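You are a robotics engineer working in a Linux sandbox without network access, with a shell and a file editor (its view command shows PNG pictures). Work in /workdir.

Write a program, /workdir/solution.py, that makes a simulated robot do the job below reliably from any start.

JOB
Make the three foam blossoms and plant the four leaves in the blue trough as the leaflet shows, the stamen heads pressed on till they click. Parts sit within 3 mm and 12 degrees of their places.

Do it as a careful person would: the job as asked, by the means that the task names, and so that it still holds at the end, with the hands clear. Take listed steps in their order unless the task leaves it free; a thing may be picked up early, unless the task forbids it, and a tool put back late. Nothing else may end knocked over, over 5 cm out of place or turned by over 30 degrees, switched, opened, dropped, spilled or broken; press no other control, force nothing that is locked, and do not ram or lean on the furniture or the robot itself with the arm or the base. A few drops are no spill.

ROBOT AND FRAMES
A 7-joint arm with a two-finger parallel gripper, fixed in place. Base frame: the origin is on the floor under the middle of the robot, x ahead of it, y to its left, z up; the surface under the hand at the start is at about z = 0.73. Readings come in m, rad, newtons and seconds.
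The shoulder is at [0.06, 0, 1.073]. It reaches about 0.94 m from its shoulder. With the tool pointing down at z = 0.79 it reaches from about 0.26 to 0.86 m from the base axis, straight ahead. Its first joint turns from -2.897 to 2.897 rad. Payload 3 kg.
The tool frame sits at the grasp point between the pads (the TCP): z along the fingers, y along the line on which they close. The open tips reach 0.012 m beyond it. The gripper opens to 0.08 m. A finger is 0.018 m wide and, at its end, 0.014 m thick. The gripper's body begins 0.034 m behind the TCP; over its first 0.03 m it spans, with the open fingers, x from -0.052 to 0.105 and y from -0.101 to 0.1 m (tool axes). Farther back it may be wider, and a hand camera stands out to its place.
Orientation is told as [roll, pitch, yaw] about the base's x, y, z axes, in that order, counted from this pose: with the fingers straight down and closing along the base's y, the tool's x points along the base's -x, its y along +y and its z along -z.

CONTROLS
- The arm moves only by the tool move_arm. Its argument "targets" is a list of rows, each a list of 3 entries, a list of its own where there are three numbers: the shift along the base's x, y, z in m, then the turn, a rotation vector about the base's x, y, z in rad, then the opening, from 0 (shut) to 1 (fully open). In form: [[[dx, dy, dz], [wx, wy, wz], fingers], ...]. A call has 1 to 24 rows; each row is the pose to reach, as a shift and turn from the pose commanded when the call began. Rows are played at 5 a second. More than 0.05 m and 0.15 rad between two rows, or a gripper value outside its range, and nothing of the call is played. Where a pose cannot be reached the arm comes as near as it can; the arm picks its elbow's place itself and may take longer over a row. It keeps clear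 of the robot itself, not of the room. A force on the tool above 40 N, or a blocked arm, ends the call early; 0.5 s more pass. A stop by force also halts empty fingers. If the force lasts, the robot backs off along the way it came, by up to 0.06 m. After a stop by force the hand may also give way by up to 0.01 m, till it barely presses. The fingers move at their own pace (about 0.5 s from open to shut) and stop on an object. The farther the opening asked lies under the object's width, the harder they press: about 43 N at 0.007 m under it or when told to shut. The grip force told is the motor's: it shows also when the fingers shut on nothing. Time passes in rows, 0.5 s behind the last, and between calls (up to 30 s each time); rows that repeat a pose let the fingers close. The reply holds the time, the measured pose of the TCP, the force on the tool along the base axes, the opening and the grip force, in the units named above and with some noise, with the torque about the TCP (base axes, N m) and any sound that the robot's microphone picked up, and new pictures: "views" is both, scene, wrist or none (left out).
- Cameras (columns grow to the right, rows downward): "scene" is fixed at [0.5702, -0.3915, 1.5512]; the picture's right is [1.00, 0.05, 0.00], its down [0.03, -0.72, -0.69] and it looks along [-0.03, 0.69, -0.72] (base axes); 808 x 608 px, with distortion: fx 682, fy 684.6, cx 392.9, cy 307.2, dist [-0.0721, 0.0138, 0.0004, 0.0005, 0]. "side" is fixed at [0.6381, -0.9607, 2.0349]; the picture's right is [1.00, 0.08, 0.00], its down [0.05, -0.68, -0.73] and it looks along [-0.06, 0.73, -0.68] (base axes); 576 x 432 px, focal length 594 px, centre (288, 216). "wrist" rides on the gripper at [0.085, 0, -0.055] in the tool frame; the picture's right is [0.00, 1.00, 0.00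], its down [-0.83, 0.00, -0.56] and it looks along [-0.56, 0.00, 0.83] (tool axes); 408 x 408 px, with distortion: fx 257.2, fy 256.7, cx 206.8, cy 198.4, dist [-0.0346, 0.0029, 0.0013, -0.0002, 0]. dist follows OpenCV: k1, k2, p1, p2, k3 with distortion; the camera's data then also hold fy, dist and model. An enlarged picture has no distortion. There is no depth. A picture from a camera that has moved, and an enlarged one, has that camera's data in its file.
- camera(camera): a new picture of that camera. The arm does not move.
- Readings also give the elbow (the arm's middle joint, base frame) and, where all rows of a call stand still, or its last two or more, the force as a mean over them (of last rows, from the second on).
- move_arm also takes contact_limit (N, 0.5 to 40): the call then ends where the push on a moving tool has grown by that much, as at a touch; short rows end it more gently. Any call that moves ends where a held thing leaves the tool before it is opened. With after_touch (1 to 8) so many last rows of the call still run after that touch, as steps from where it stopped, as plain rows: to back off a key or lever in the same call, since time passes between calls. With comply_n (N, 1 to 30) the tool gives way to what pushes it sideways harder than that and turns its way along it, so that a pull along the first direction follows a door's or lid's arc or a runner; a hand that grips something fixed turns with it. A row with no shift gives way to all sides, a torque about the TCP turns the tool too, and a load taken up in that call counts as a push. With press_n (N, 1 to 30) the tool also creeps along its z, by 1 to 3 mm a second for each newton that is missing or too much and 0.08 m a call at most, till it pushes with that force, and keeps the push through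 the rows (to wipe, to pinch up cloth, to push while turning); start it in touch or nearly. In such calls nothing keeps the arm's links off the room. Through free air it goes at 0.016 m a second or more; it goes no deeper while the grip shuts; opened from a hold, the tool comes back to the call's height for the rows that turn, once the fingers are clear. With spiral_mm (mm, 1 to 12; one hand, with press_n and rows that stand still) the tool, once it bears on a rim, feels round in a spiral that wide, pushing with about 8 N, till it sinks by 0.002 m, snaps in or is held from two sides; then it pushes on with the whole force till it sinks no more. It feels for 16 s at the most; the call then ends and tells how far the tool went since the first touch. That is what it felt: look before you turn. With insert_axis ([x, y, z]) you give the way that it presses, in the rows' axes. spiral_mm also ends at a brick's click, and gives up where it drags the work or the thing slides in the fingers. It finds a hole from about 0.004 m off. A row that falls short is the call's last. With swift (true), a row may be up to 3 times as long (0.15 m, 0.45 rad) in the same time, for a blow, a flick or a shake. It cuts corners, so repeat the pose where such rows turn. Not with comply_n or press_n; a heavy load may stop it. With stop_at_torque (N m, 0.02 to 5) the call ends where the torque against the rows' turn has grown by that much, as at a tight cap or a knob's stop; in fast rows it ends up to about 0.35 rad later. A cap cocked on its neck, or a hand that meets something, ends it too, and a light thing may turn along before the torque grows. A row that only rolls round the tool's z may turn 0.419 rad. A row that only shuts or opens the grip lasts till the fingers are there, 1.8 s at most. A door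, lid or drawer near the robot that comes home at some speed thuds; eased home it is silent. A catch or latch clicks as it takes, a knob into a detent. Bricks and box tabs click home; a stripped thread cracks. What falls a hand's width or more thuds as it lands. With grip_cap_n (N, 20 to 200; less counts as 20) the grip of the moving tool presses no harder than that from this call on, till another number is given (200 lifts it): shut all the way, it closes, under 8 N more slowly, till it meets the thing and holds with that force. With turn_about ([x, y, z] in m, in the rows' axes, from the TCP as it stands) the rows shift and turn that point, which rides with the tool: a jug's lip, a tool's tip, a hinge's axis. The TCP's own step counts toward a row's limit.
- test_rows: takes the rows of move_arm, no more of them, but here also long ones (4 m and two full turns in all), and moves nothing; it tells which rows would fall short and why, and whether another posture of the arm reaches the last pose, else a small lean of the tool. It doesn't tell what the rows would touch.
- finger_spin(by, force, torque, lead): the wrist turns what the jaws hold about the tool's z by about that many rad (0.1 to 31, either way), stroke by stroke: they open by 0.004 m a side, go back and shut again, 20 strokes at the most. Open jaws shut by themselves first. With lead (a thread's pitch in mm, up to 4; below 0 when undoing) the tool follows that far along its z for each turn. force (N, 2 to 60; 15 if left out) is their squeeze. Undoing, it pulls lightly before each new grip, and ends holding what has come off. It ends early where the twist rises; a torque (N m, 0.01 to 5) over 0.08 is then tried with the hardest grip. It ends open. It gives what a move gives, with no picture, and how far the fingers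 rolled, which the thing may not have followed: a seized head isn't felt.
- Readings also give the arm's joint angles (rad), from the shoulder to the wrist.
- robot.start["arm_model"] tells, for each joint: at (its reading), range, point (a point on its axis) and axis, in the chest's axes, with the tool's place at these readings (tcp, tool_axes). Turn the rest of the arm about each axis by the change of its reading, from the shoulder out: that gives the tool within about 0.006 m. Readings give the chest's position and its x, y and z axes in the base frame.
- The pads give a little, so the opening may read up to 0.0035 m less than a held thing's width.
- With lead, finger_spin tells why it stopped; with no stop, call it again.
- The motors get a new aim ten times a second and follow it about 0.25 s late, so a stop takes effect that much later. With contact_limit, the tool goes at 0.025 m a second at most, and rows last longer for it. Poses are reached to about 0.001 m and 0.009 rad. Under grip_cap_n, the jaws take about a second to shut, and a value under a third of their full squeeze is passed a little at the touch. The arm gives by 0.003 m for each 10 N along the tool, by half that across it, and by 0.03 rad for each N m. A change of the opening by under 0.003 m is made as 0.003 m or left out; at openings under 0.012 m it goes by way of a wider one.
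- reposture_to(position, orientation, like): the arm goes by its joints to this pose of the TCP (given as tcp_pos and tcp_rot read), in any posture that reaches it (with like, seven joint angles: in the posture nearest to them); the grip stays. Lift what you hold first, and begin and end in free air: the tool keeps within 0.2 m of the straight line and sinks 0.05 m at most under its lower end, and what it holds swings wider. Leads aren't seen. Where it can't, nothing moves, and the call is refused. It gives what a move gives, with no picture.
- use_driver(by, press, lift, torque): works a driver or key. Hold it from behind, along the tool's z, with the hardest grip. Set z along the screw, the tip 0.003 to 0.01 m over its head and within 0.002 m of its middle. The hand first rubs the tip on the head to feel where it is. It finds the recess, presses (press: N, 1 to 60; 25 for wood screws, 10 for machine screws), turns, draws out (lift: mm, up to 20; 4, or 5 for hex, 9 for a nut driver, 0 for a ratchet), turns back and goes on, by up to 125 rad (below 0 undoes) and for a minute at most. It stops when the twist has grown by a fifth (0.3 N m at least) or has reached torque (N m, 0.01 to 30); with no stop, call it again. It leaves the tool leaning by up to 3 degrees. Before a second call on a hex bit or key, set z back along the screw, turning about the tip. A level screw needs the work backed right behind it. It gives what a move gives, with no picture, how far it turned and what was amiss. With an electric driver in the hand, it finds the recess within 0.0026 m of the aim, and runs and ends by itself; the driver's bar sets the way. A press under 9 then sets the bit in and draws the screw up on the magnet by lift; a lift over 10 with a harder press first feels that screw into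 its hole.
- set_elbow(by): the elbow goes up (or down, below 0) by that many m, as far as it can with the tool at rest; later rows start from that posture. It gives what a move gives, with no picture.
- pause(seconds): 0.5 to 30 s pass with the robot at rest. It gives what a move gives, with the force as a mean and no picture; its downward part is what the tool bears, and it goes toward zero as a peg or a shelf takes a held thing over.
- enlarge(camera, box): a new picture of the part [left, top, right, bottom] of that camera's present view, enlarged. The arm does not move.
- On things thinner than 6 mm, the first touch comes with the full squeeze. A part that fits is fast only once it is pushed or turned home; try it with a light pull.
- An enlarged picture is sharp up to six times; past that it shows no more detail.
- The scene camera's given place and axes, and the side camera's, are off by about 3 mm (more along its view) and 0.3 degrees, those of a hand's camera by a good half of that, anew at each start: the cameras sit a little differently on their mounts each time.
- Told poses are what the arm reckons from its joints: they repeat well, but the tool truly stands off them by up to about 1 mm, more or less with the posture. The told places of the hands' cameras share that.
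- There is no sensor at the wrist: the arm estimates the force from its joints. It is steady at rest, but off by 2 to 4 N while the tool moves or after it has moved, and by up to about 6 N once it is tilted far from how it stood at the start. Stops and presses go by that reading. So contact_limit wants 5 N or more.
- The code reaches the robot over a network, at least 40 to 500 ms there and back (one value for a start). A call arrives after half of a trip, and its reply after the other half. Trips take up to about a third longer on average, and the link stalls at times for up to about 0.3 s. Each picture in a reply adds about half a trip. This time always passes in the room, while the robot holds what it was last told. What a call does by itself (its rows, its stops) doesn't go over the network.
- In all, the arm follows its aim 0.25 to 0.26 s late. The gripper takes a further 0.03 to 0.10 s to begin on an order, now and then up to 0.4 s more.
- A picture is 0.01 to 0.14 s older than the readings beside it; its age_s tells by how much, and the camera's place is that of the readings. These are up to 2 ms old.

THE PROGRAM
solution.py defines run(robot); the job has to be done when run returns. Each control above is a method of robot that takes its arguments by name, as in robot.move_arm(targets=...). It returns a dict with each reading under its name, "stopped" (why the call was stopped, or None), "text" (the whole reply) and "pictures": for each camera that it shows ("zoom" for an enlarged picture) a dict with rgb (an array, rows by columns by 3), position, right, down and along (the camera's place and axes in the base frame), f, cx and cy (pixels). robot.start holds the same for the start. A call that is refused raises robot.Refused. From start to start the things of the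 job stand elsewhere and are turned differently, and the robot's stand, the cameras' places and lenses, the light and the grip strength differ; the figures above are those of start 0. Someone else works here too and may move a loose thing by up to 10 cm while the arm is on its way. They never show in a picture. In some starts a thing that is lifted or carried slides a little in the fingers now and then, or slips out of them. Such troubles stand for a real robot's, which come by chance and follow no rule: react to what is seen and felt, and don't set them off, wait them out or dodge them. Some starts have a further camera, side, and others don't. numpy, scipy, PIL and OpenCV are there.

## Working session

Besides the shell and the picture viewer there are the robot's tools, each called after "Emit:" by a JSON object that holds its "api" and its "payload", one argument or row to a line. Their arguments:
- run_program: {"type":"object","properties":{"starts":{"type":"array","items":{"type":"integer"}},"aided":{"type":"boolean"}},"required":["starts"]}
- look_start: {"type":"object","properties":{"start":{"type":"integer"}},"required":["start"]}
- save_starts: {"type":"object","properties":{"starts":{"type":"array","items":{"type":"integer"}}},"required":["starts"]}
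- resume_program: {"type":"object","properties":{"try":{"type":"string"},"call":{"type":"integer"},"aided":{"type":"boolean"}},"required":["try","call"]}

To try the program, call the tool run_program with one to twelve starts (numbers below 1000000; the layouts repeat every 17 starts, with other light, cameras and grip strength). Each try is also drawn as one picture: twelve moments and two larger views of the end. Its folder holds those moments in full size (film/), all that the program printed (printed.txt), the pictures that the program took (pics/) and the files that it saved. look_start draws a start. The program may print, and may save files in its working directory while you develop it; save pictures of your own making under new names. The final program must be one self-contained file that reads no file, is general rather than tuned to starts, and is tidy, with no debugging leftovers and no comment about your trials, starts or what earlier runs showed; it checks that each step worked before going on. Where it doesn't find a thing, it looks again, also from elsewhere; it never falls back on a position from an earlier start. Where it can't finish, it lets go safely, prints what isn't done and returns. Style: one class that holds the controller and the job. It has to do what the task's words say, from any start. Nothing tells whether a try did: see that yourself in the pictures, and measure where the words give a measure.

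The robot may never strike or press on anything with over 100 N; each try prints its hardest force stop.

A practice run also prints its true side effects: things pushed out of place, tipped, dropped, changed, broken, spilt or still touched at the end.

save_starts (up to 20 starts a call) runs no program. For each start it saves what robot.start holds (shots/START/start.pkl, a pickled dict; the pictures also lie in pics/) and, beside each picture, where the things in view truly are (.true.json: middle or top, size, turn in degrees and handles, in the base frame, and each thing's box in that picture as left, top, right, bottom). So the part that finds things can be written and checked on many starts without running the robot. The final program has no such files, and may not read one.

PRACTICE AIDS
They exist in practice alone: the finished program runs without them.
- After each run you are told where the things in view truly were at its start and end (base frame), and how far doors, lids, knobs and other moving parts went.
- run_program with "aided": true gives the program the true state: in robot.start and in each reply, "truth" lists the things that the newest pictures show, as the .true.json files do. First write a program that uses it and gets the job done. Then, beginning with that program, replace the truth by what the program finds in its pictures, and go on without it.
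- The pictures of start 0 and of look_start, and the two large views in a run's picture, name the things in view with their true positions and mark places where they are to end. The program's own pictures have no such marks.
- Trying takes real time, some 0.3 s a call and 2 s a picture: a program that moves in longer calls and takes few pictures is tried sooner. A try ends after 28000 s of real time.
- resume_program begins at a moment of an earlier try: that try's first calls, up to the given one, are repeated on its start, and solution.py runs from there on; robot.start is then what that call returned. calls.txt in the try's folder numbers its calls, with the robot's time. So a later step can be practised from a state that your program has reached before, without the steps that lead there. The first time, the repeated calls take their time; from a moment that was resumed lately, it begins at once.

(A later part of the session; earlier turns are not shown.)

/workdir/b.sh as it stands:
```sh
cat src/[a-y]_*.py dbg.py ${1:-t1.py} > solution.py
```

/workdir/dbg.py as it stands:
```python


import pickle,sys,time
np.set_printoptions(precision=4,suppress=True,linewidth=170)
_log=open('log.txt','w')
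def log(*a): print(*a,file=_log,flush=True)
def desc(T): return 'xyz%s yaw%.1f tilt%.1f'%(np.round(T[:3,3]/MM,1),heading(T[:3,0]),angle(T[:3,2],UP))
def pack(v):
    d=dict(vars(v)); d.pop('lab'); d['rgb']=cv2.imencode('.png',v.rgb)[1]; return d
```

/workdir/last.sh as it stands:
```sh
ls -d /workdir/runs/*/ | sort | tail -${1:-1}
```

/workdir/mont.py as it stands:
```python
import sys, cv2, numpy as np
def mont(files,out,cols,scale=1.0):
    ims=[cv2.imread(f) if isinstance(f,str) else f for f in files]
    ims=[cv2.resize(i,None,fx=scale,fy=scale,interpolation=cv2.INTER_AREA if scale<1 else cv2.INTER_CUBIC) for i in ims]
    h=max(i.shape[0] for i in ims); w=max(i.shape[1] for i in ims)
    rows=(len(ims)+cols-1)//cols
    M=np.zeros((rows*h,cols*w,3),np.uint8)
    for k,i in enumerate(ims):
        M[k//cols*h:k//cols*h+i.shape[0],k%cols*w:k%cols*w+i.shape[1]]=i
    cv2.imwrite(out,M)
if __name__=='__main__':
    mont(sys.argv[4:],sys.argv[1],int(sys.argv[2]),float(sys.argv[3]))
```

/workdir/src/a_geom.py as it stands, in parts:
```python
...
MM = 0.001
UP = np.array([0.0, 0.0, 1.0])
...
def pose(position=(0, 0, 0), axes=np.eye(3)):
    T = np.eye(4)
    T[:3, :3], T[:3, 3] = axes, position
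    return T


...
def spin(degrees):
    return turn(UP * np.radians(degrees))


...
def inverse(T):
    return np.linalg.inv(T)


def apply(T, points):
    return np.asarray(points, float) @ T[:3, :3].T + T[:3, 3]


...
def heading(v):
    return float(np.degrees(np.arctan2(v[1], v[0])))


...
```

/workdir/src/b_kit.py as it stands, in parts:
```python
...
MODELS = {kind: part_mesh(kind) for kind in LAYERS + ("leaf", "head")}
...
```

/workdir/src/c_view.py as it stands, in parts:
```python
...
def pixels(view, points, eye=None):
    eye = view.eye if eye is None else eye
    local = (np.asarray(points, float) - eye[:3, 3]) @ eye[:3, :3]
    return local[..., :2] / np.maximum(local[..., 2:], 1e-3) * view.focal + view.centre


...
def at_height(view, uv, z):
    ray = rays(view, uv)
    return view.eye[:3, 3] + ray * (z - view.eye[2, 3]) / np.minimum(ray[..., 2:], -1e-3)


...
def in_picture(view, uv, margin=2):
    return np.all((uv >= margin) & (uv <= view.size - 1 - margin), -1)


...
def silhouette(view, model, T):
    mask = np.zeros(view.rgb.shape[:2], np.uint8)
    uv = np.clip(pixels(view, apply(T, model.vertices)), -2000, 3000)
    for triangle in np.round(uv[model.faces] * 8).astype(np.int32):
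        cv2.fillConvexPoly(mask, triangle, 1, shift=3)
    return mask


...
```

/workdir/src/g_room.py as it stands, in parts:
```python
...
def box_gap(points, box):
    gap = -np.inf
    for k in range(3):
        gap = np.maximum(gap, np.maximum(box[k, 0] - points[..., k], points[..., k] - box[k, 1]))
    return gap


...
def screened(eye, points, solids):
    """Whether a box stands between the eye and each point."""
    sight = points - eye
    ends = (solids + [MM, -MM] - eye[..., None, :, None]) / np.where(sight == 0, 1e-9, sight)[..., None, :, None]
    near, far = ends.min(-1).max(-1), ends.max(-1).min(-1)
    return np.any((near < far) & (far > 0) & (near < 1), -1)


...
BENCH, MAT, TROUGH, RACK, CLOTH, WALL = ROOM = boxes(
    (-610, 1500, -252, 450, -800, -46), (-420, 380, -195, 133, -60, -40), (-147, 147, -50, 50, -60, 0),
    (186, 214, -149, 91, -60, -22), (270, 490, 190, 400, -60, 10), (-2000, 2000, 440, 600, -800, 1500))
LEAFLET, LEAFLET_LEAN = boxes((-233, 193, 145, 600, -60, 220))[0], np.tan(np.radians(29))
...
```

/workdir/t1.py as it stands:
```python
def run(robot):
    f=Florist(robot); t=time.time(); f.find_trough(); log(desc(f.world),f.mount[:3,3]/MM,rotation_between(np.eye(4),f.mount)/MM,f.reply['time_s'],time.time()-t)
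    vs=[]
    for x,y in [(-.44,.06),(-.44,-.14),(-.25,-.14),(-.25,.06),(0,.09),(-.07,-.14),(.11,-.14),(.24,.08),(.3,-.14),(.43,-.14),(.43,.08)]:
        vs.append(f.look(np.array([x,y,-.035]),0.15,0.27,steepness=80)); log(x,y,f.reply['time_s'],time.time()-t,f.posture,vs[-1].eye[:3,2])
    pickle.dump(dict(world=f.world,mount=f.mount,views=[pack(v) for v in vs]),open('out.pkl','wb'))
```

View /workdir/v/a.png

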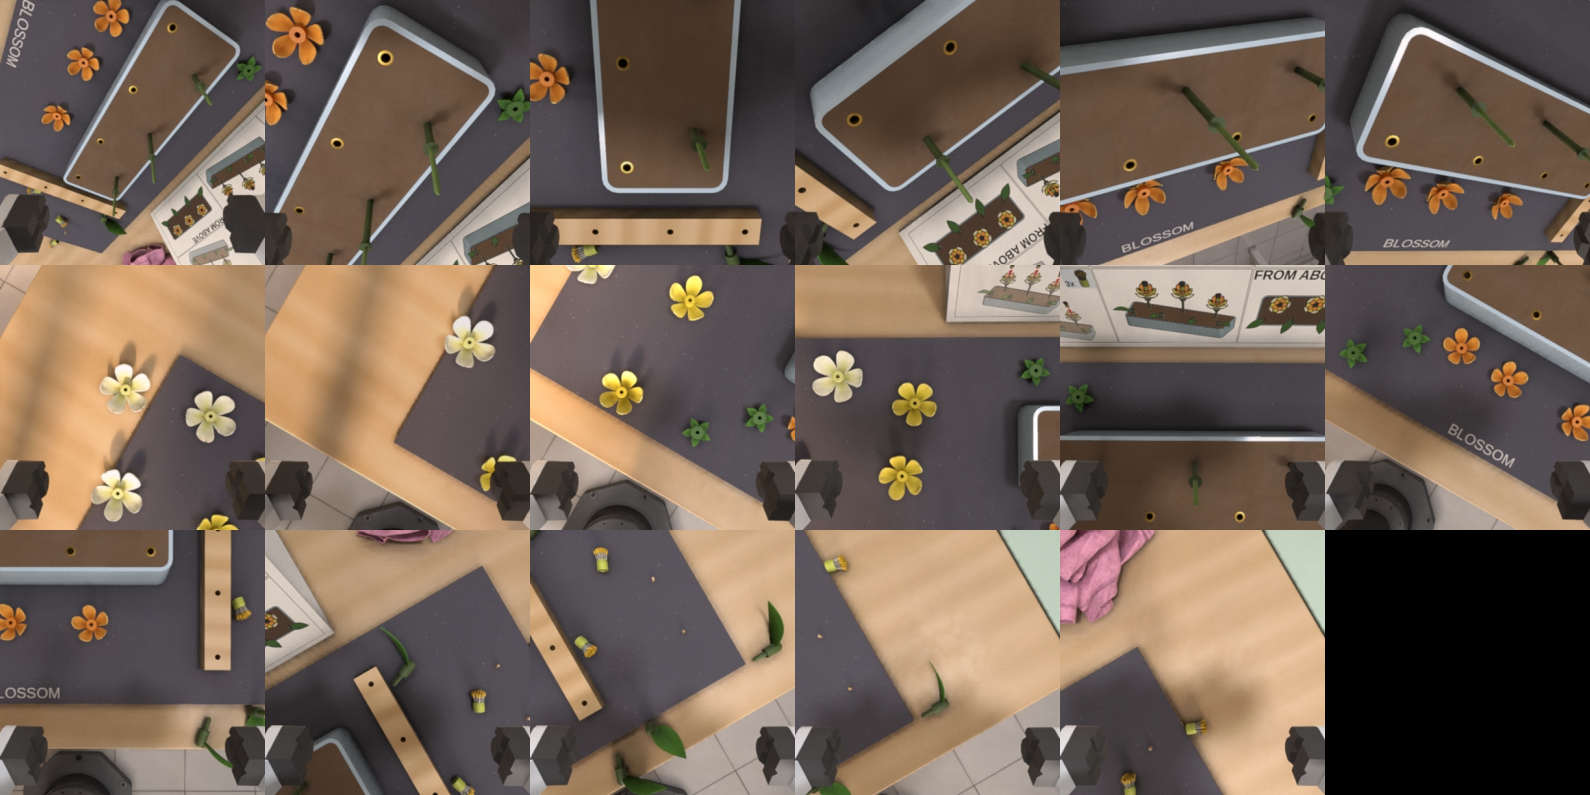

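Emit:
{"api": "run_program", "payload": {
  "starts": [2,3,5,6,7,10,12,13,15,16]
}}

```text
start 2: the program ran to its end; ended at 46 s after 38 calls; force stops 0; side effects: none; picture: runs/018_start2/film.png
truly, at the start (base frame, m): calyx middle [0.141, 0.491, 0.742], turned -98.0 degrees; large petal layer middle [-0.016, 0.648, 0.742], turned -25.0 degrees; medium petal layer middle [0.02, 0.553, 0.743], turned 109.0 degrees; small petal layer middle [0.191, 0.459, 0.744], turned -27.0 degrees; calyx middle [0.425, 0.583, 0.742], turned 131.0 degrees; large petal layer middle [0.039, 0.77, 0.738], turned -48.0 degrees; medium petal layer middle [0.222, 0.721, 0.743], turned 74.0 degrees; small petal layer middle [0.255, 0.395, 0.744], turned -2.0 degrees; calyx middle [0.361, 0.595, 0.742], turned 29.0 degrees; large petal layer middle [0.102, 0.836, 0.737], turned -132.0 degrees; medium petal layer middle [0.249, 0.803, 0.737], turned 50.0 degrees; small petal layer middle [0.317, 0.36, 0.744], turned 47.0 degrees; leaf pick middle [0.514, 0.292, 0.751], turned 64.0 degrees; leaf pick middle [0.712, 0.247, 0.746], turned -9.0 degrees; leaf pick middle [0.654, 0.338, 0.751], turned 5.0 degrees; leaf pick middle [0.622, 0.41, 0.749], turned -132.0 degrees
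truly, at the end (base frame, m): calyx middle [0.141, 0.491, 0.742], turned -98.0 degrees; large petal layer middle [-0.016, 0.648, 0.742], turned -25.0 degrees; medium petal layer middle [0.02, 0.553, 0.743], turned 109.0 degrees; small petal layer middle [0.191, 0.459, 0.744], turned -27.0 degrees; calyx middle [0.425, 0.583, 0.742], turned 131.0 degrees; large petal layer middle [0.039, 0.77, 0.738], turned -48.0 degrees; medium petal layer middle [0.222, 0.721, 0.743], turned 74.0 degrees; small petal layer middle [0.255, 0.395, 0.744], turned -2.0 degrees; calyx middle [0.361, 0.595, 0.742], turned 29.0 degrees; large petal layer middle [0.102, 0.836, 0.737], turned -132.0 degrees; medium petal layer middle [0.249, 0.803, 0.737], turned 50.0 degrees; small petal layer middle [0.317, 0.36, 0.744], turned 47.0 degrees; leaf pick middle [0.514, 0.292, 0.751], turned 64.0 degrees; leaf pick middle [0.712, 0.247, 0.746], turned -9.0 degrees; leaf pick middle [0.654, 0.338, 0.751], turned 5.0 degrees; leaf pick middle [0.622, 0.41, 0.749], turned -132.0 degrees

start 3: the program ran to its end; ended at 44 s after 39 calls; force stops 0; side effects: none; picture: runs/018_start3/film.png
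truly, at the start (base frame, m): calyx middle [0.325, 0.45, 0.742], turned -123.0 degrees; large petal layer middle [0.148, 0.638, 0.736], turned 51.0 degrees; medium petal layer middle [0.228, 0.445, 0.743], turned -137.0 degrees; small petal layer middle [0.515, 0.521, 0.744], turned -143.0 degrees; calyx middle [0.442, 0.553, 0.742], turned 165.0 degrees; large petal layer middle [0.257, 0.612, 0.742], turned -20.0 degrees; medium petal layer middle [0.346, 0.547, 0.743], turned 48.0 degrees; small petal layer middle [0.46, 0.267, 0.744], turned -176.0 degrees; calyx middle [0.311, 0.388, 0.742], turned -47.0 degrees; large petal layer middle [0.235, 0.718, 0.736], turned 91.0 degrees; medium petal layer middle [0.408, 0.677, 0.743], turned 14.0 degrees; small petal layer middle [0.524, 0.237, 0.744], turned 131.0 degrees; leaf pick middle [0.621, 0.006, 0.735], turned 168.0 degrees; leaf pick middle [0.836, 0.295, 0.745], turned 157.0 degrees; leaf pick middle [0.686, 0.232, 0.743], turned 163.0 degrees; leaf pick middle [0.752, 0.265, 0.758], turned -45.0 degrees
truly, at the end (base frame, m): calyx middle [0.325, 0.45, 0.742], turned -123.0 degrees; large petal layer middle [0.148, 0.638, 0.736], turned 51.0 degrees; medium petal layer middle [0.228, 0.445, 0.743], turned -137.0 degrees; small petal layer middle [0.515, 0.521, 0.744], turned -143.0 degrees; calyx middle [0.442, 0.553, 0.742], turned 165.0 degrees; large petal layer middle [0.257, 0.612, 0.742], turned -20.0 degrees; medium petal layer middle [0.346, 0.547, 0.743], turned 48.0 degrees; small petal layer middle [0.46, 0.267, 0.744], turned -176.0 degrees; calyx middle [0.311, 0.388, 0.742], turned -47.0 degrees; large petal layer middle [0.235, 0.718, 0.736], turned 91.0 degrees; medium petal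 layer middle [0.408, 0.677, 0.743], turned 14.0 degrees; small petal layer middle [0.524, 0.237, 0.744], turned 131.0 degrees; leaf pick middle [0.621, 0.006, 0.735], turned 168.0 degrees; leaf pick middle [0.836, 0.295, 0.745], turned 157.0 degrees; leaf pick middle [0.686, 0.232, 0.743], turned 163.0 degrees; leaf pick middle [0.752, 0.265, 0.758], turned -45.0 degrees

start 5: the program ran to its end; ended at 63 s after 43 calls; force stops 0; side effects: none; picture: runs/018_start5/film.png
truly, at the start (base frame, m): calyx middle [0.203, 0.447, 0.742], turned 129.0 degrees; large petal layer middle [0.029, 0.647, 0.736], turned -130.0 degrees; medium petal layer middle [0.163, 0.511, 0.743], turned 158.0 degrees; small petal layer middle [0.536, 0.457, 0.744], turned -2.0 degrees; calyx middle [0.26, 0.424, 0.742], turned -160.0 degrees; large petal layer middle [0.217, 0.754, 0.742], turned -59.0 degrees; medium petal layer middle [0.215, 0.584, 0.743], turned -11.0 degrees; small petal layer middle [0.309, 0.356, 0.744], turned 113.0 degrees; calyx middle [0.275, 0.526, 0.742], turned -23.0 degrees; large petal layer middle [0.081, 0.717, 0.736], turned 119.0 degrees; medium petal layer middle [0.282, 0.652, 0.743], turned 14.0 degrees; small petal layer middle [0.386, 0.278, 0.744], turned -30.0 degrees; leaf pick middle [0.579, 0.006, 0.733], turned -118.0 degrees; leaf pick middle [0.531, 0.043, 0.754], turned -17.0 degrees; leaf pick middle [0.771, 0.253, 0.751], turned 19.0 degrees; leaf pick middle [0.76, 0.149, 0.745], turned 179.0 degrees
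truly, at the end (base frame, m): calyx middle [0.203, 0.447, 0.742], turned 129.0 degrees; large petal layer middle [0.029, 0.647, 0.736], turned -130.0 degrees; medium petal layer middle [0.163, 0.511, 0.743], turned 158.0 degrees; small petal layer middle [0.536, 0.457, 0.744], turned -2.0 degrees; calyx middle [0.26, 0.424, 0.742], turned -160.0 degrees; large petal layer middle [0.217, 0.754, 0.742], turned -59.0 degrees; medium petal layer middle [0.215, 0.584, 0.743], turned -11.0 degrees; small petal layer middle [0.309, 0.356, 0.744], turned 113.0 degrees; calyx middle [0.275, 0.526, 0.742], turned -23.0 degrees; large petal layer middle [0.081, 0.717, 0.736], turned 119.0 degrees; medium petal layer middle [0.282, 0.652, 0.743], turned 14.0 degrees; small petal layer middle [0.386, 0.278, 0.744], turned -30.0 degrees; leaf pick middle [0.579, 0.006, 0.733], turned -118.0 degrees; leaf pick middle [0.531, 0.043, 0.754], turned -17.0 degrees; leaf pick middle [0.771, 0.253, 0.751], turned 19.0 degrees; leaf pick middle [0.76, 0.149, 0.745], turned 179.0 degrees

start 6: the program ran to its end; ended at 44 s after 38 calls; force stops 0; side effects: none; picture: runs/018_start6/film.png
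truly, at the start (base frame, m): calyx middle [0.692, 0.428, 0.742], turned 99.0 degrees; large petal layer middle [0.261, 0.544, 0.742], turned -45.0 degrees; medium petal layer middle [0.404, 0.484, 0.743], turned -136.0 degrees; small petal layer middle [0.446, 0.408, 0.744], turned 121.0 degrees; calyx middle [0.48, 0.506, 0.742], turned 112.0 degrees; large petal layer middle [0.295, 0.621, 0.742], turned 20.0 degrees; medium petal layer middle [0.211, 0.474, 0.737], turned -130.0 degrees; small petal layer middle [0.522, 0.29, 0.744], turned 87.0 degrees; calyx middle [0.559, 0.54, 0.742], turned -118.0 degrees; large petal layer middle [0.408, 0.695, 0.742], turned -162.0 degrees; medium petal layer middle [0.435, 0.575, 0.743], turned 63.0 degrees; small petal layer middle [0.566, 0.226, 0.744], turned 23.0 degrees; leaf pick middle [0.603, 0.134, 0.751], turned -152.0 degrees; leaf pick middle [0.735, -0.037, 0.745], turned 16.0 degrees; leaf pick middle [0.83, 0.29, 0.751], turned -128.0 degrees; leaf pick middle [0.879, 0.276, 0.746], turned -105.0 degrees
truly, at the end (base frame, m): calyx middle [0.692, 0.428, 0.742], turned 99.0 degrees; large petal layer middle [0.261, 0.544, 0.742], turned -45.0 degrees; medium petal layer middle [0.404, 0.484, 0.743], turned -136.0 degrees; small petal layer middle [0.446, 0.408, 0.744], turned 121.0 degrees; calyx middle [0.48, 0.506, 0.742], turned 112.0 degrees; large petal layer middle [0.295, 0.621, 0.742], turned 20.0 degrees; medium petal layer middle [0.211, 0.474, 0.737], turned -130.0 degrees; small petal layer middle [0.522, 0.29, 0.744], turned 87.0 degrees; calyx middle [0.559, 0.54, 0.742], turned -118.0 degrees; large petal layer middle [0.408, 0.695, 0.742], turned -162.0 degrees; medium petal layer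 middle [0.435, 0.575, 0.743], turned 63.0 degrees; small petal layer middle [0.566, 0.226, 0.744], turned 23.0 degrees; leaf pick middle [0.603, 0.134, 0.751], turned -152.0 degrees; leaf pick middle [0.735, -0.037, 0.745], turned 16.0 degrees; leaf pick middle [0.83, 0.29, 0.751], turned -128.0 degrees; leaf pick middle [0.879, 0.276, 0.746], turned -105.0 degrees

start 7: the program ran to its end; ended at 45 s after 39 calls; force stops 0; side effects: none; picture: runs/018_start7/film.png
truly, at the start (base frame, m): calyx middle [0.366, 0.493, 0.742], turned -31.0 degrees; large petal layer middle [0.211, 0.775, 0.736], turned -78.0 degrees; medium petal layer middle [0.334, 0.385, 0.743], turned -9.0 degrees; small petal layer middle [0.586, 0.535, 0.744], turned -71.0 degrees; calyx middle [0.395, 0.599, 0.742], turned 114.0 degrees; large petal layer middle [0.198, 0.646, 0.742], turned -61.0 degrees; medium petal layer middle [0.25, 0.436, 0.737], turned 61.0 degrees; small petal layer middle [0.432, 0.36, 0.744], turned -2.0 degrees; calyx middle [0.456, 0.653, 0.742], turned -154.0 degrees; large petal layer middle [0.293, 0.623, 0.742], turned -61.0 degrees; medium petal layer middle [0.388, 0.687, 0.743], turned 14.0 degrees; small petal layer middle [0.495, 0.297, 0.744], turned 23.0 degrees; leaf pick middle [0.529, 0.128, 0.724], turned -101.0 degrees; leaf pick middle [0.621, 0.279, 0.748], turned -106.0 degrees; leaf pick middle [0.828, 0.29, 0.751], turned 83.0 degrees; leaf pick middle [0.775, 0.354, 0.739], turned -25.0 degrees
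truly, at the end (base frame, m): calyx middle [0.366, 0.493, 0.742], turned -31.0 degrees; large petal layer middle [0.211, 0.775, 0.736], turned -78.0 degrees; medium petal layer middle [0.334, 0.385, 0.743], turned -9.0 degrees; small petal layer middle [0.586, 0.535, 0.744], turned -71.0 degrees; calyx middle [0.395, 0.599, 0.742], turned 114.0 degrees; large petal layer middle [0.198, 0.646, 0.742], turned -61.0 degrees; medium petal layer middle [0.25, 0.436, 0.737], turned 61.0 degrees; small petal layer middle [0.432, 0.36, 0.744], turned -2.0 degrees; calyx middle [0.456, 0.653, 0.742], turned -154.0 degrees; large petal layer middle [0.293, 0.623, 0.742], turned -61.0 degrees; medium petal layer middle [0.388, 0.687, 0.743], turned 14.0 degrees; small petal layer middle [0.495, 0.297, 0.744], turned 23.0 degrees; leaf pick middle [0.529, 0.128, 0.724], turned -101.0 degrees; leaf pick middle [0.621, 0.279, 0.748], turned -106.0 degrees; leaf pick middle [0.828, 0.29, 0.751], turned 83.0 degrees; leaf pick middle [0.775, 0.354, 0.739], turned -25.0 degrees

start 10: the program ran to its end; ended at 54 s after 41 calls; force stops 0; side effects: none; picture: runs/018_start10/film.png
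truly, at the start (base frame, m): calyx middle [0.398, 0.467, 0.742], turned 59.0 degrees; large petal layer middle [0.239, 0.639, 0.742], turned 174.0 degrees; medium petal layer middle [0.332, 0.505, 0.743], turned -60.0 degrees; small petal layer middle [0.439, 0.423, 0.744], turned -27.0 degrees; calyx middle [0.58, 0.6, 0.742], turned -135.0 degrees; large petal layer middle [0.281, 0.723, 0.738], turned -147.0 degrees; medium petal layer middle [0.392, 0.619, 0.743], turned -11.0 degrees; small petal layer middle [0.512, 0.394, 0.744], turned 69.0 degrees; calyx middle [0.489, 0.614, 0.742], turned -116.0 degrees; large petal layer middle [0.325, 0.803, 0.736], turned 113.0 degrees; medium petal layer middle [0.459, 0.687, 0.743], turned 14.0 degrees; small petal layer middle [0.577, 0.349, 0.744], turned -8.0 degrees; leaf pick middle [0.635, 0.174, 0.736], turned -166.0 degrees; leaf pick middle [0.735, 0.014, 0.745], turned -55.0 degrees; leaf pick middle [0.836, 0.347, 0.751], turned -131.0 degrees; leaf pick middle [0.857, 0.309, 0.751], turned -133.0 degrees
truly, at the end (base frame, m): calyx middle [0.398, 0.467, 0.742], turned 59.0 degrees; large petal layer middle [0.239, 0.639, 0.742], turned 174.0 degrees; medium petal layer middle [0.332, 0.505, 0.743], turned -60.0 degrees; small petal layer middle [0.439, 0.423, 0.744], turned -27.0 degrees; calyx middle [0.58, 0.6, 0.742], turned -135.0 degrees; large petal layer middle [0.281, 0.723, 0.738], turned -147.0 degrees; medium petal layer middle [0.392, 0.619, 0.743], turned -11.0 degrees; small petal layer middle [0.512, 0.394, 0.744], turned 69.0 degrees; calyx middle [0.489, 0.614, 0.742], turned -116.0 degrees; large petal layer middle [0.325, 0.803, 0.736], turned 113.0 degrees; medium petal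 layer middle [0.459, 0.687, 0.743], turned 14.0 degrees; small petal layer middle [0.577, 0.349, 0.744], turned -8.0 degrees; leaf pick middle [0.635, 0.174, 0.736], turned -166.0 degrees; leaf pick middle [0.735, 0.014, 0.745], turned -55.0 degrees; leaf pick middle [0.836, 0.347, 0.751], turned -131.0 degrees; leaf pick middle [0.857, 0.309, 0.751], turned -133.0 degrees

start 12: the program ran to its end; ended at 40 s after 41 calls; force stops 0; side effects: none; picture: runs/018_start12/film.png
truly, at the start (base frame, m): calyx middle [0.135, 0.528, 0.742], turned -45.0 degrees; large petal layer middle [0.009, 0.779, 0.736], turned -48.0 degrees; medium petal layer middle [0.036, 0.566, 0.743], turned 22.0 degrees; small petal layer middle [0.181, 0.567, 0.744], turned 112.0 degrees; calyx middle [0.391, 0.613, 0.742], turned -54.0 degrees; large petal layer middle [0.081, 0.718, 0.742], turned -20.0 degrees; medium petal layer middle [0.085, 0.471, 0.739], turned 90.0 degrees; small petal layer middle [0.238, 0.451, 0.744], turned 32.0 degrees; calyx middle [0.429, 0.573, 0.742], turned -148.0 degrees; large petal layer middle [-0.016, 0.66, 0.742], turned 3.0 degrees; medium petal layer middle [0.117, 0.613, 0.743], turned -137.0 degrees; small petal layer middle [0.335, 0.34, 0.744], turned 178.0 degrees; leaf pick middle [0.655, 0.333, 0.751], turned 123.0 degrees; leaf pick middle [0.414, 0.244, 0.743], turned 159.0 degrees; leaf pick middle [0.545, 0.381, 0.746], turned -91.0 degrees; leaf pick middle [0.634, 0.155, 0.745], turned -120.0 degrees
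truly, at the end (base frame, m): calyx middle [0.135, 0.528, 0.742], turned -45.0 degrees; large petal layer middle [0.009, 0.779, 0.736], turned -48.0 degrees; medium petal layer middle [0.036, 0.566, 0.743], turned 22.0 degrees; small petal layer middle [0.181, 0.567, 0.744], turned 112.0 degrees; calyx middle [0.391, 0.613, 0.742], turned -54.0 degrees; large petal layer middle [0.081, 0.718, 0.742], turned -20.0 degrees; medium petal layer middle [0.085, 0.471, 0.739], turned 90.0 degrees; small petal layer middle [0.238, 0.451, 0.744], turned 32.0 degrees; calyx middle [0.429, 0.573, 0.742], turned -148.0 degrees; large petal layer middle [-0.016, 0.66, 0.742], turned 3.0 degrees; medium petal layer middle [0.117, 0.613, 0.743], turned -137.0 degrees; small petal layer middle [0.335, 0.34, 0.744], turned 178.0 degrees; leaf pick middle [0.655, 0.333, 0.751], turned 123.0 degrees; leaf pick middle [0.414, 0.244, 0.743], turned 159.0 degrees; leaf pick middle [0.545, 0.381, 0.746], turned -91.0 degrees; leaf pick middle [0.634, 0.155, 0.745], turned -120.0 degrees

start 13: the program ran to its end; ended at 42 s after 40 calls; force stops 0; side effects: none; picture: runs/018_start13/film.png
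truly, at the start (base frame, m): calyx middle [0.37, 0.434, 0.742], turned 55.0 degrees; large petal layer middle [0.351, 0.529, 0.742], turned -62.0 degrees; medium petal layer middle [0.388, 0.303, 0.738], turned -149.0 degrees; small petal layer middle [0.434, 0.372, 0.744], turned 3.0 degrees; calyx middle [0.542, 0.595, 0.742], turned -113.0 degrees; large petal layer middle [0.319, 0.64, 0.742], turned 105.0 degrees; medium petal layer middle [0.242, 0.447, 0.738], turned -142.0 degrees; small petal layer middle [0.514, 0.313, 0.744], turned 13.0 degrees; calyx middle [0.672, 0.436, 0.742], turned 73.0 degrees; large petal layer middle [0.351, 0.764, 0.736], turned 161.0 degrees; medium petal layer middle [0.464, 0.694, 0.743], turned 139.0 degrees; small petal layer middle [0.574, 0.232, 0.744], turned -88.0 degrees; leaf pick middle [0.875, 0.203, 0.751], turned -169.0 degrees; leaf pick middle [0.703, 0.181, 0.743], turned -18.0 degrees; leaf pick middle [0.633, 0.025, 0.745], turned -67.0 degrees; leaf pick middle [0.732, 0.055, 0.751], turned 159.0 degrees
truly, at the end (base frame, m): calyx middle [0.37, 0.434, 0.742], turned 55.0 degrees; large petal layer middle [0.351, 0.529, 0.742], turned -62.0 degrees; medium petal layer middle [0.388, 0.303, 0.738], turned -149.0 degrees; small petal layer middle [0.434, 0.372, 0.744], turned 3.0 degrees; calyx middle [0.542, 0.595, 0.742], turned -113.0 degrees; large petal layer middle [0.319, 0.64, 0.742], turned 105.0 degrees; medium petal layer middle [0.242, 0.447, 0.738], turned -142.0 degrees; small petal layer middle [0.514, 0.313, 0.744], turned 13.0 degrees; calyx middle [0.672, 0.436, 0.742], turned 73.0 degrees; large petal layer middle [0.351, 0.764, 0.736], turned 161.0 degrees; medium petal layer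 middle [0.464, 0.694, 0.743], turned 139.0 degrees; small petal layer middle [0.574, 0.232, 0.744], turned -88.0 degrees; leaf pick middle [0.875, 0.203, 0.751], turned -169.0 degrees; leaf pick middle [0.703, 0.181, 0.743], turned -18.0 degrees; leaf pick middle [0.633, 0.025, 0.745], turned -67.0 degrees; leaf pick middle [0.732, 0.055, 0.751], turned 159.0 degrees

start 15: the program ran to its end; ended at 43 s after 40 calls; force stops 0; side effects: none; picture: runs/018_start15/film.png
truly, at the start (base frame, m): calyx middle [0.017, 0.606, 0.742], turned 171.0 degrees; large petal layer middle [-0.185, 0.478, 0.742], turned -163.0 degrees; medium petal layer middle [-0.162, 0.387, 0.738], turned 57.0 degrees; small petal layer middle [0.1, 0.488, 0.744], turned 59.0 degrees; calyx middle [0.007, 0.552, 0.742], turned 25.0 degrees; large petal layer middle [-0.209, 0.605, 0.739], turned -167.0 degrees; medium petal layer middle [0.047, 0.383, 0.737], turned -39.0 degrees; small petal layer middle [0.192, 0.489, 0.744], turned 47.0 degrees; calyx middle [0.126, 0.688, 0.742], turned -11.0 degrees; large petal layer middle [-0.19, 0.693, 0.742], turned 70.0 degrees; medium petal layer middle [-0.084, 0.714, 0.743], turned -106.0 degrees; small petal layer middle [0.27, 0.505, 0.744], turned 6.0 degrees; leaf pick middle [0.576, 0.434, 0.751], turned 71.0 degrees; leaf pick middle [0.502, 0.401, 0.746], turned 29.0 degrees; leaf pick middle [0.417, 0.658, 0.745], turned 40.0 degrees; leaf pick middle [0.573, 0.656, 0.751], turned 20.0 degrees
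truly, at the end (base frame, m): calyx middle [0.017, 0.606, 0.742], turned 171.0 degrees; large petal layer middle [-0.185, 0.478, 0.742], turned -163.0 degrees; medium petal layer middle [-0.162, 0.387, 0.738], turned 57.0 degrees; small petal layer middle [0.1, 0.488, 0.744], turned 59.0 degrees; calyx middle [0.007, 0.552, 0.742], turned 25.0 degrees; large petal layer middle [-0.209, 0.605, 0.739], turned -167.0 degrees; medium petal layer middle [0.047, 0.383, 0.737], turned -39.0 degrees; small petal layer middle [0.192, 0.489, 0.744], turned 47.0 degrees; calyx middle [0.126, 0.688, 0.742], turned -11.0 degrees; large petal layer middle [-0.19, 0.693, 0.742], turned 70.0 degrees; medium petal layer middle [-0.084, 0.714, 0.743], turned -106.0 degrees; small petal layer middle [0.27, 0.505, 0.744], turned 6.0 degrees; leaf pick middle [0.576, 0.434, 0.751], turned 71.0 degrees; leaf pick middle [0.502, 0.401, 0.746], turned 29.0 degrees; leaf pick middle [0.417, 0.658, 0.745], turned 40.0 degrees; leaf pick middle [0.573, 0.656, 0.751], turned 20.0 degrees

start 16: the program ran to its end; ended at 51 s after 45 calls; force stops 0; side effects: none; picture: runs/018_start16/film.png
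truly, at the start (base frame, m): calyx middle [0.349, 0.468, 0.742], turned 81.0 degrees; large petal layer middle [0.2, 0.485, 0.742], turned 137.0 degrees; medium petal layer middle [0.326, 0.686, 0.743], turned -30.0 degrees; small petal layer middle [0.334, 0.355, 0.744], turned -162.0 degrees; calyx middle [0.401, 0.53, 0.742], turned 1.0 degrees; large petal layer middle [0.137, 0.53, 0.742], turned 140.0 degrees; medium petal layer middle [0.138, 0.417, 0.739], turned 89.0 degrees; small petal layer middle [0.416, 0.261, 0.744], turned 88.0 degrees; calyx middle [0.636, 0.335, 0.742], turned 102.0 degrees; large petal layer middle [0.171, 0.652, 0.736], turned 23.0 degrees; medium petal layer middle [0.405, 0.644, 0.738], turned -154.0 degrees; small petal layer middle [0.482, 0.217, 0.744], turned -94.0 degrees; leaf pick middle [0.544, 0.092, 0.743], turned 152.0 degrees; leaf pick middle [0.644, -0.044, 0.745], turned 163.0 degrees; leaf pick middle [0.676, 0.224, 0.743], turned 144.0 degrees; leaf pick middle [0.789, 0.198, 0.751], turned -11.0 degrees
truly, at the end (base frame, m): calyx middle [0.349, 0.468, 0.742], turned 81.0 degrees; large petal layer middle [0.2, 0.485, 0.742], turned 137.0 degrees; medium petal layer middle [0.326, 0.686, 0.743], turned -30.0 degrees; small petal layer middle [0.334, 0.355, 0.744], turned -162.0 degrees; calyx middle [0.401, 0.53, 0.742], turned 1.0 degrees; large petal layer middle [0.137, 0.53, 0.742], turned 140.0 degrees; medium petal layer middle [0.138, 0.417, 0.739], turned 89.0 degrees; small petal layer middle [0.416, 0.261, 0.744], turned 88.0 degrees; calyx middle [0.636, 0.335, 0.742], turned 102.0 degrees; large petal layer middle [0.171, 0.652, 0.736], turned 23.0 degrees; medium petal layer middle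 [0.405, 0.644, 0.738], turned -154.0 degrees; small petal layer middle [0.482, 0.217, 0.744], turned -94.0 degrees; leaf pick middle [0.544, 0.092, 0.743], turned 152.0 degrees; leaf pick middle [0.644, -0.044, 0.745], turned 163.0 degrees; leaf pick middle [0.676, 0.224, 0.743], turned 144.0 degrees; leaf pick middle [0.789, 0.198, 0.751], turned -11.0 degrees
```

```bash
cd /workdir; for d in $(sh last.sh 10); do echo $d $(head -1 $d/log.txt) $(wc -l < $d/log.txt); done
```

```text
/workdir/runs/018_start10/ xyz[611.6 441.7 776.7] yaw-45.0 tilt0.0 [-1.6661 0.6874 -1.7017] [-1.3308 -0.3258 3.5241] 23.7 23.8655104637146 12
/workdir/runs/018_start12/ xyz[364.3 477.3 777.2] yaw-45.1 tilt0.0 [ 1.1255 -0.5587 -0.8064] [-0.6084 -0.9192 0.2736] 19.3 20.01059865951538 12
/workdir/runs/018_start13/ xyz[610.1 370.4 776.3] yaw-45.0 tilt0.0 [-0.7054 0.5185 0.386 ] [-1.3736 -0.4379 -0.9272] 18.7 21.753496408462524 12
/workdir/runs/018_start15/ xyz[220.1 593.3 776.4] yaw0.1 tilt0.0 [-0.1094 0.5357 -0.669 ] [ 0.4122 2.4901 -0.6021] 20.1 20.76857018470764 12
/workdir/runs/018_start16/ xyz[504.9 334.7 777. ] yaw-45.0 tilt0.0 [ 0.5715 2.2638 -2.8531] [-0.5904 -2.4566 1.6521] 21.9 20.153993844985962 12
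/workdir/runs/018_start2/ xyz[363.7 476.9 776.3] yaw-45.1 tilt0.0 [-1.4867 -0.0647 -2.139 ] [-0.9666 0.6819 1.1306] 19.3 19.143866300582886 12
/workdir/runs/018_start3/ xyz[539. 369.1 776.8] yaw-44.9 tilt0.0 [-0.0107 1.4408 1.4488] [-4.4801 0.8026 0.2692] 17.1 18.970141410827637 12
/workdir/runs/018_start5/ xyz[433. 407.2 775.8] yaw-45.0 tilt0.0 [ 1.8829 -1.5005 1.3509] [ 0.7168 -1.3555 0.8465] 27.2 21.69965887069702 12
/workdir/runs/018_start6/ xyz[611.7 369.2 777.2] yaw-45.2 tilt0.0 [ 0.5119 1.6813 -1.0463] [ 1.6138 -3.141 1.1896] 19.4 19.660632610321045 12
/workdir/runs/018_start7/ xyz[541. 440.4 776.9] yaw-45.1 tilt0.0 [-1.8487 0.9807 1.2993] [0.8413 0.5744 1.7407] 17.7 19.331717014312744 12
```

```bash
cd /workdir
cat >> dev.py <<'E'
def unpack(d):
    v=Record(**d); v.rgb=cv2.imdecode(d['rgb'],1); v.lab=cv2.cvtColor(cv2.GaussianBlur(v.rgb.astype(np.float32) / 255, (0, 0), 0.7), cv2.COLOR_RGB2Lab); return v
def load(d):
    o=pickle.load(open(d+'/out.pkl','rb')); o['views']=[unpack(v) for v in o['views']]; o['start']=int(d.rstrip('/').split('start')[1]); return o
KIND={'calyx':'calyx','large petal layer':'large','medium petal layer':'medium','small petal layer':'small','leaf pick':'leaf'}
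def truth(start,world):
    t=json.load(open(f'/workdir/shots/{start%17}/pics/000_scene.true.json'))['things']
    return [Record(kind=KIND[x['name']],centre=apply(inverse(world),x['centre']),yaw=x['yaw']-heading(world[:3,0]),tilt=x['tilt']) for x in t]
E
cat > chk4.py <<'E'
from dev import *
ims=[]
for d in sorted(glob.glob('runs/01[78]_*')):
    o=load(d); ims+= [o['views'][k].rgb[...,::-1] for k in (0,5,7,8,9,10)]
mont(ims,'v/a.png',12,0.4)
E
python3 chk4.py
```

```text
(no output)
```

View /workdir/v/a.png

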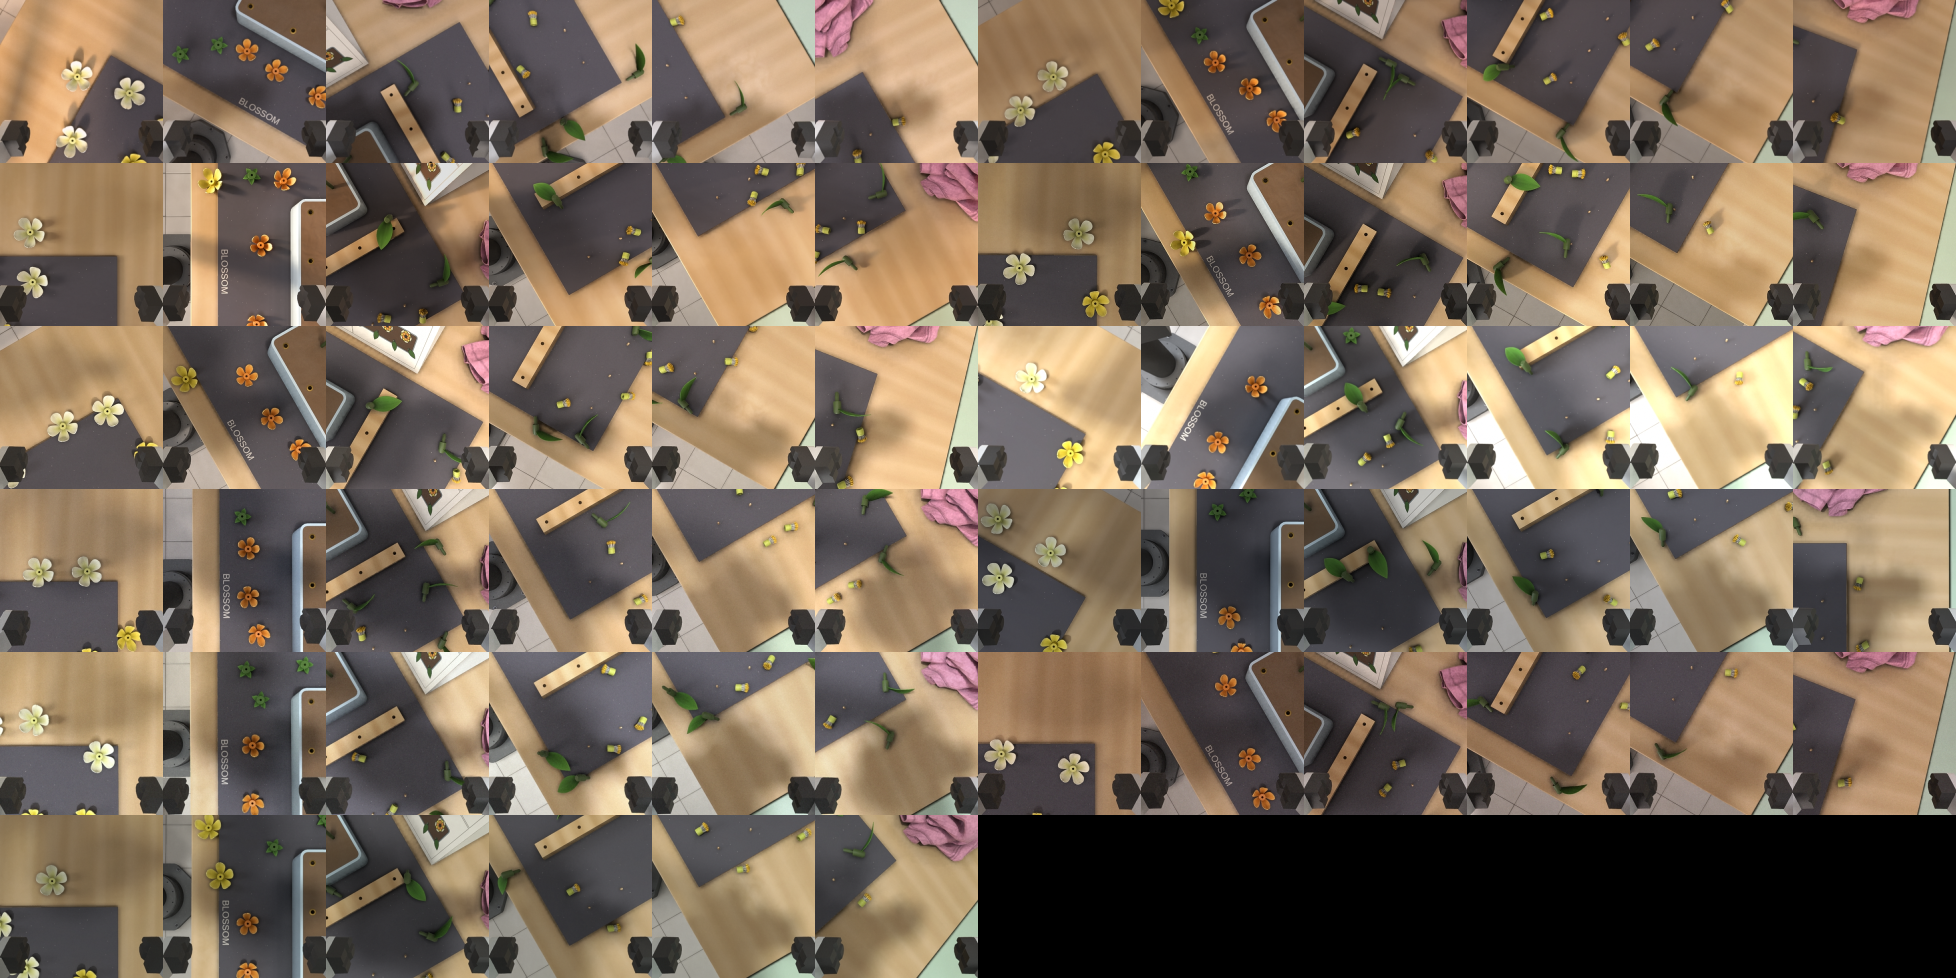

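```bash
cd /workdir; cat > src/h_parts.py <<'E'


# ---------------------------------------------------------------- telling parts from what they lie on

def backdrop(view):
    """What each pixel would show without the parts: 0 hidden or unknown, 1 wood, 2 mat, 3 soil, 4 trough, 5 floor."""
    uv = np.dstack(np.meshgrid(*[np.arange(0.5, n, 2) for n in view.size]))
    eye, bench, mat, soil = view.eye[:3, 3], *[at_height(view, uv, box[2, 1]) for box in (BENCH, MAT, TROUGH)]
    label = np.where(bench[..., 1] < BENCH[1, 0], 5, 1)
    label[box_gap(mat, MAT) < 1e-6] = 2
    label[screened(eye, bench, ROOM[3:4] + [-MM, MM])] = 1
    label[screened(eye, bench, ROOM[2:3] + [-MM, MM])] = 4
    label[box_gap(soil * [1, 1, 0] - 0.01 * UP, TROUGH) < -4.2 * MM] = 3
    shear = np.array([[1, 0, 0, 0], [0, 1, LEAFLET_LEAN, -LEAFLET_LEAN * BENCH[2, 1]], [0, 0, 1, 0], [0, 0, 0, 1]])
    for T, solids in view.screens[:1] + [(shear, LEAFLET[None]), (np.eye(4), ROOM[4:])]:
        label[screened(apply(inverse(T), eye), apply(inverse(T), bench), solids + [-3 * MM, 3 * MM])] = 0
    label[np.abs(bench[..., 0] + 0.02) > 0.59] = 0
    return cv2.resize(label.astype(np.uint8), tuple(view.size), interpolation=cv2.INTER_NEAREST)


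def tints(view):
    """Red and blue against green, as logarithms: these change little with shade."""
    logs = np.log(cv2.GaussianBlur(view.rgb.astype(np.float32), (0, 0), 0.9) + 6)
    return logs[..., ::2] - logs[..., 1:2]
E
cat > chk4.py <<'E'
from dev import *
import matplotlib; matplotlib.use('Agg'); import matplotlib.pyplot as plt
fig,ax=plt.subplots(3,4,figsize=(20,14)); ax=ax.ravel()
for n,d in enumerate(sorted(glob.glob('runs/01[78]_*'))):
    o=load(d); tr=truth(o['start'],o['world']); C={}
    for v in o['views']:
        lb=backdrop(v); t=tints(v); used=np.zeros(lb.shape,np.uint8)
        for p in tr:
            u=pixels(v,p.centre)
            if not in_picture(v,u,-30): continue
            cv2.circle(used,tuple(u.astype(int).tolist()),50,1,-1)
            if not in_picture(v,u,40) or lb[int(u[1]),int(u[0])]==0: continue
            if p.kind!='leaf' and p.tilt<3:
                T=pose(p.centre-UP*.0065)@spin(p.yaw); m=cv2.erode(silhouette(v,MODELS[p.kind],T),np.ones((3,3)))>0
                C.setdefault(p.kind,[]).append(t[m&(lb>0)][::6])
        for k,nm in enumerate(['wood','mat','soil','trough','floor'],1):
            C.setdefault(nm,[]).append(t[(cv2.erode((lb==k).astype(np.uint8),np.ones((5,5)))>0)&(used==0)][::60])
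    for k,c in dict(wood='tan',mat='k',soil='brown',trough='c',floor='gray',calyx='g',large='m',medium='y',small='orange').items():
        P=np.concatenate(C[k]); ax[n].plot(P[:,0],P[:,1],'.',ms=1.5,color=c)
    ax[n].set_xlim(-.7,.9); ax[n].set_ylim(-1.8,.4); ax[n].set_title(d); ax[n].grid()
plt.tight_layout(); plt.savefig('v/a.png',dpi=80)
E
python3 chk4.py
```

```text
Traceback (most recent call last):
  File "/workdir/chk4.py", line 2, in <module>
    import matplotlib; matplotlib.use('Agg'); import matplotlib.pyplot as plt
    ^^^^^^^^^^^^^^^^^
ModuleNotFoundError: No module named 'matplotlib'
```

View /workdir/v/a.png

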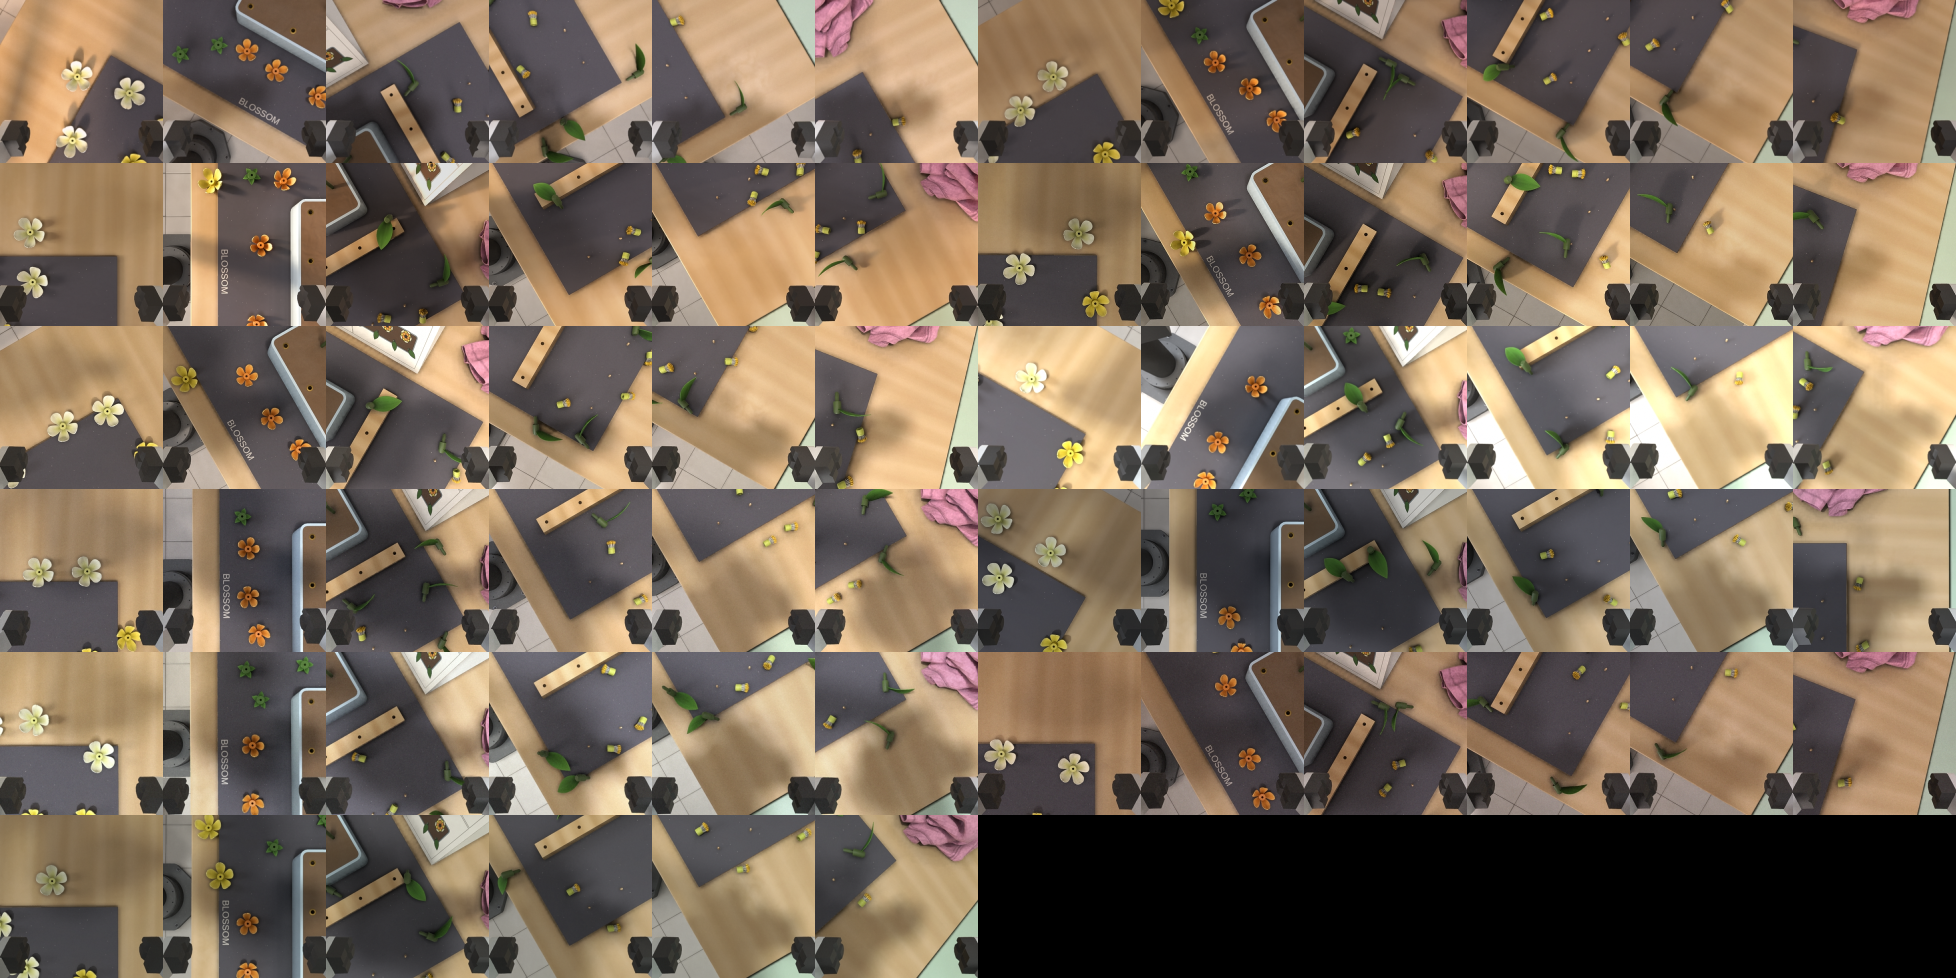

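```bash
cd /workdir; python3 - <<'E'
s=open('chk4.py').read()
s=s.replace("import matplotlib; matplotlib.use('Agg'); import matplotlib.pyplot as plt\nfig,ax=plt.subplots(3,4,figsize=(20,14)); ax=ax.ravel()\n","ims=[]\n")
s=s[:s.index("    for k,c in dict(wood")]+'''    im=np.full((440,400,3),255,np.uint8)
    def px(P): return np.clip(np.column_stack([(P[:,0]+.7)*250,(.4-P[:,1])*200]).astype(int),0,[399,439])
    for g in np.arange(-1.8,1,.2):
        a=px(np.array([[g,g]]))[0]; im[a[1],:]=(170 if abs(g)<.01 else 235); im[:,a[0]]=(170 if abs(g)<.01 else 235)
    for k,c in dict(wood=(120,170,210),mat=(0,0,0),soil=(30,50,120),trough=(255,200,0),floor=(150,150,150),calyx=(0,150,0),large=(255,0,255),medium=(0,210,210),small=(0,100,255)).items():
        P=px(np.concatenate(C[k])); im[P[:,1],P[:,0]]=c
    cv2.putText(im,str(o['start']),(4,16),0,.6,(0,0,0)); ims.append(im)
mont(ims,'v/a.png',4,1)
'''
open('chk4.py','w').write(s)
E
python3 chk4.py
```

```text
(no output)
```

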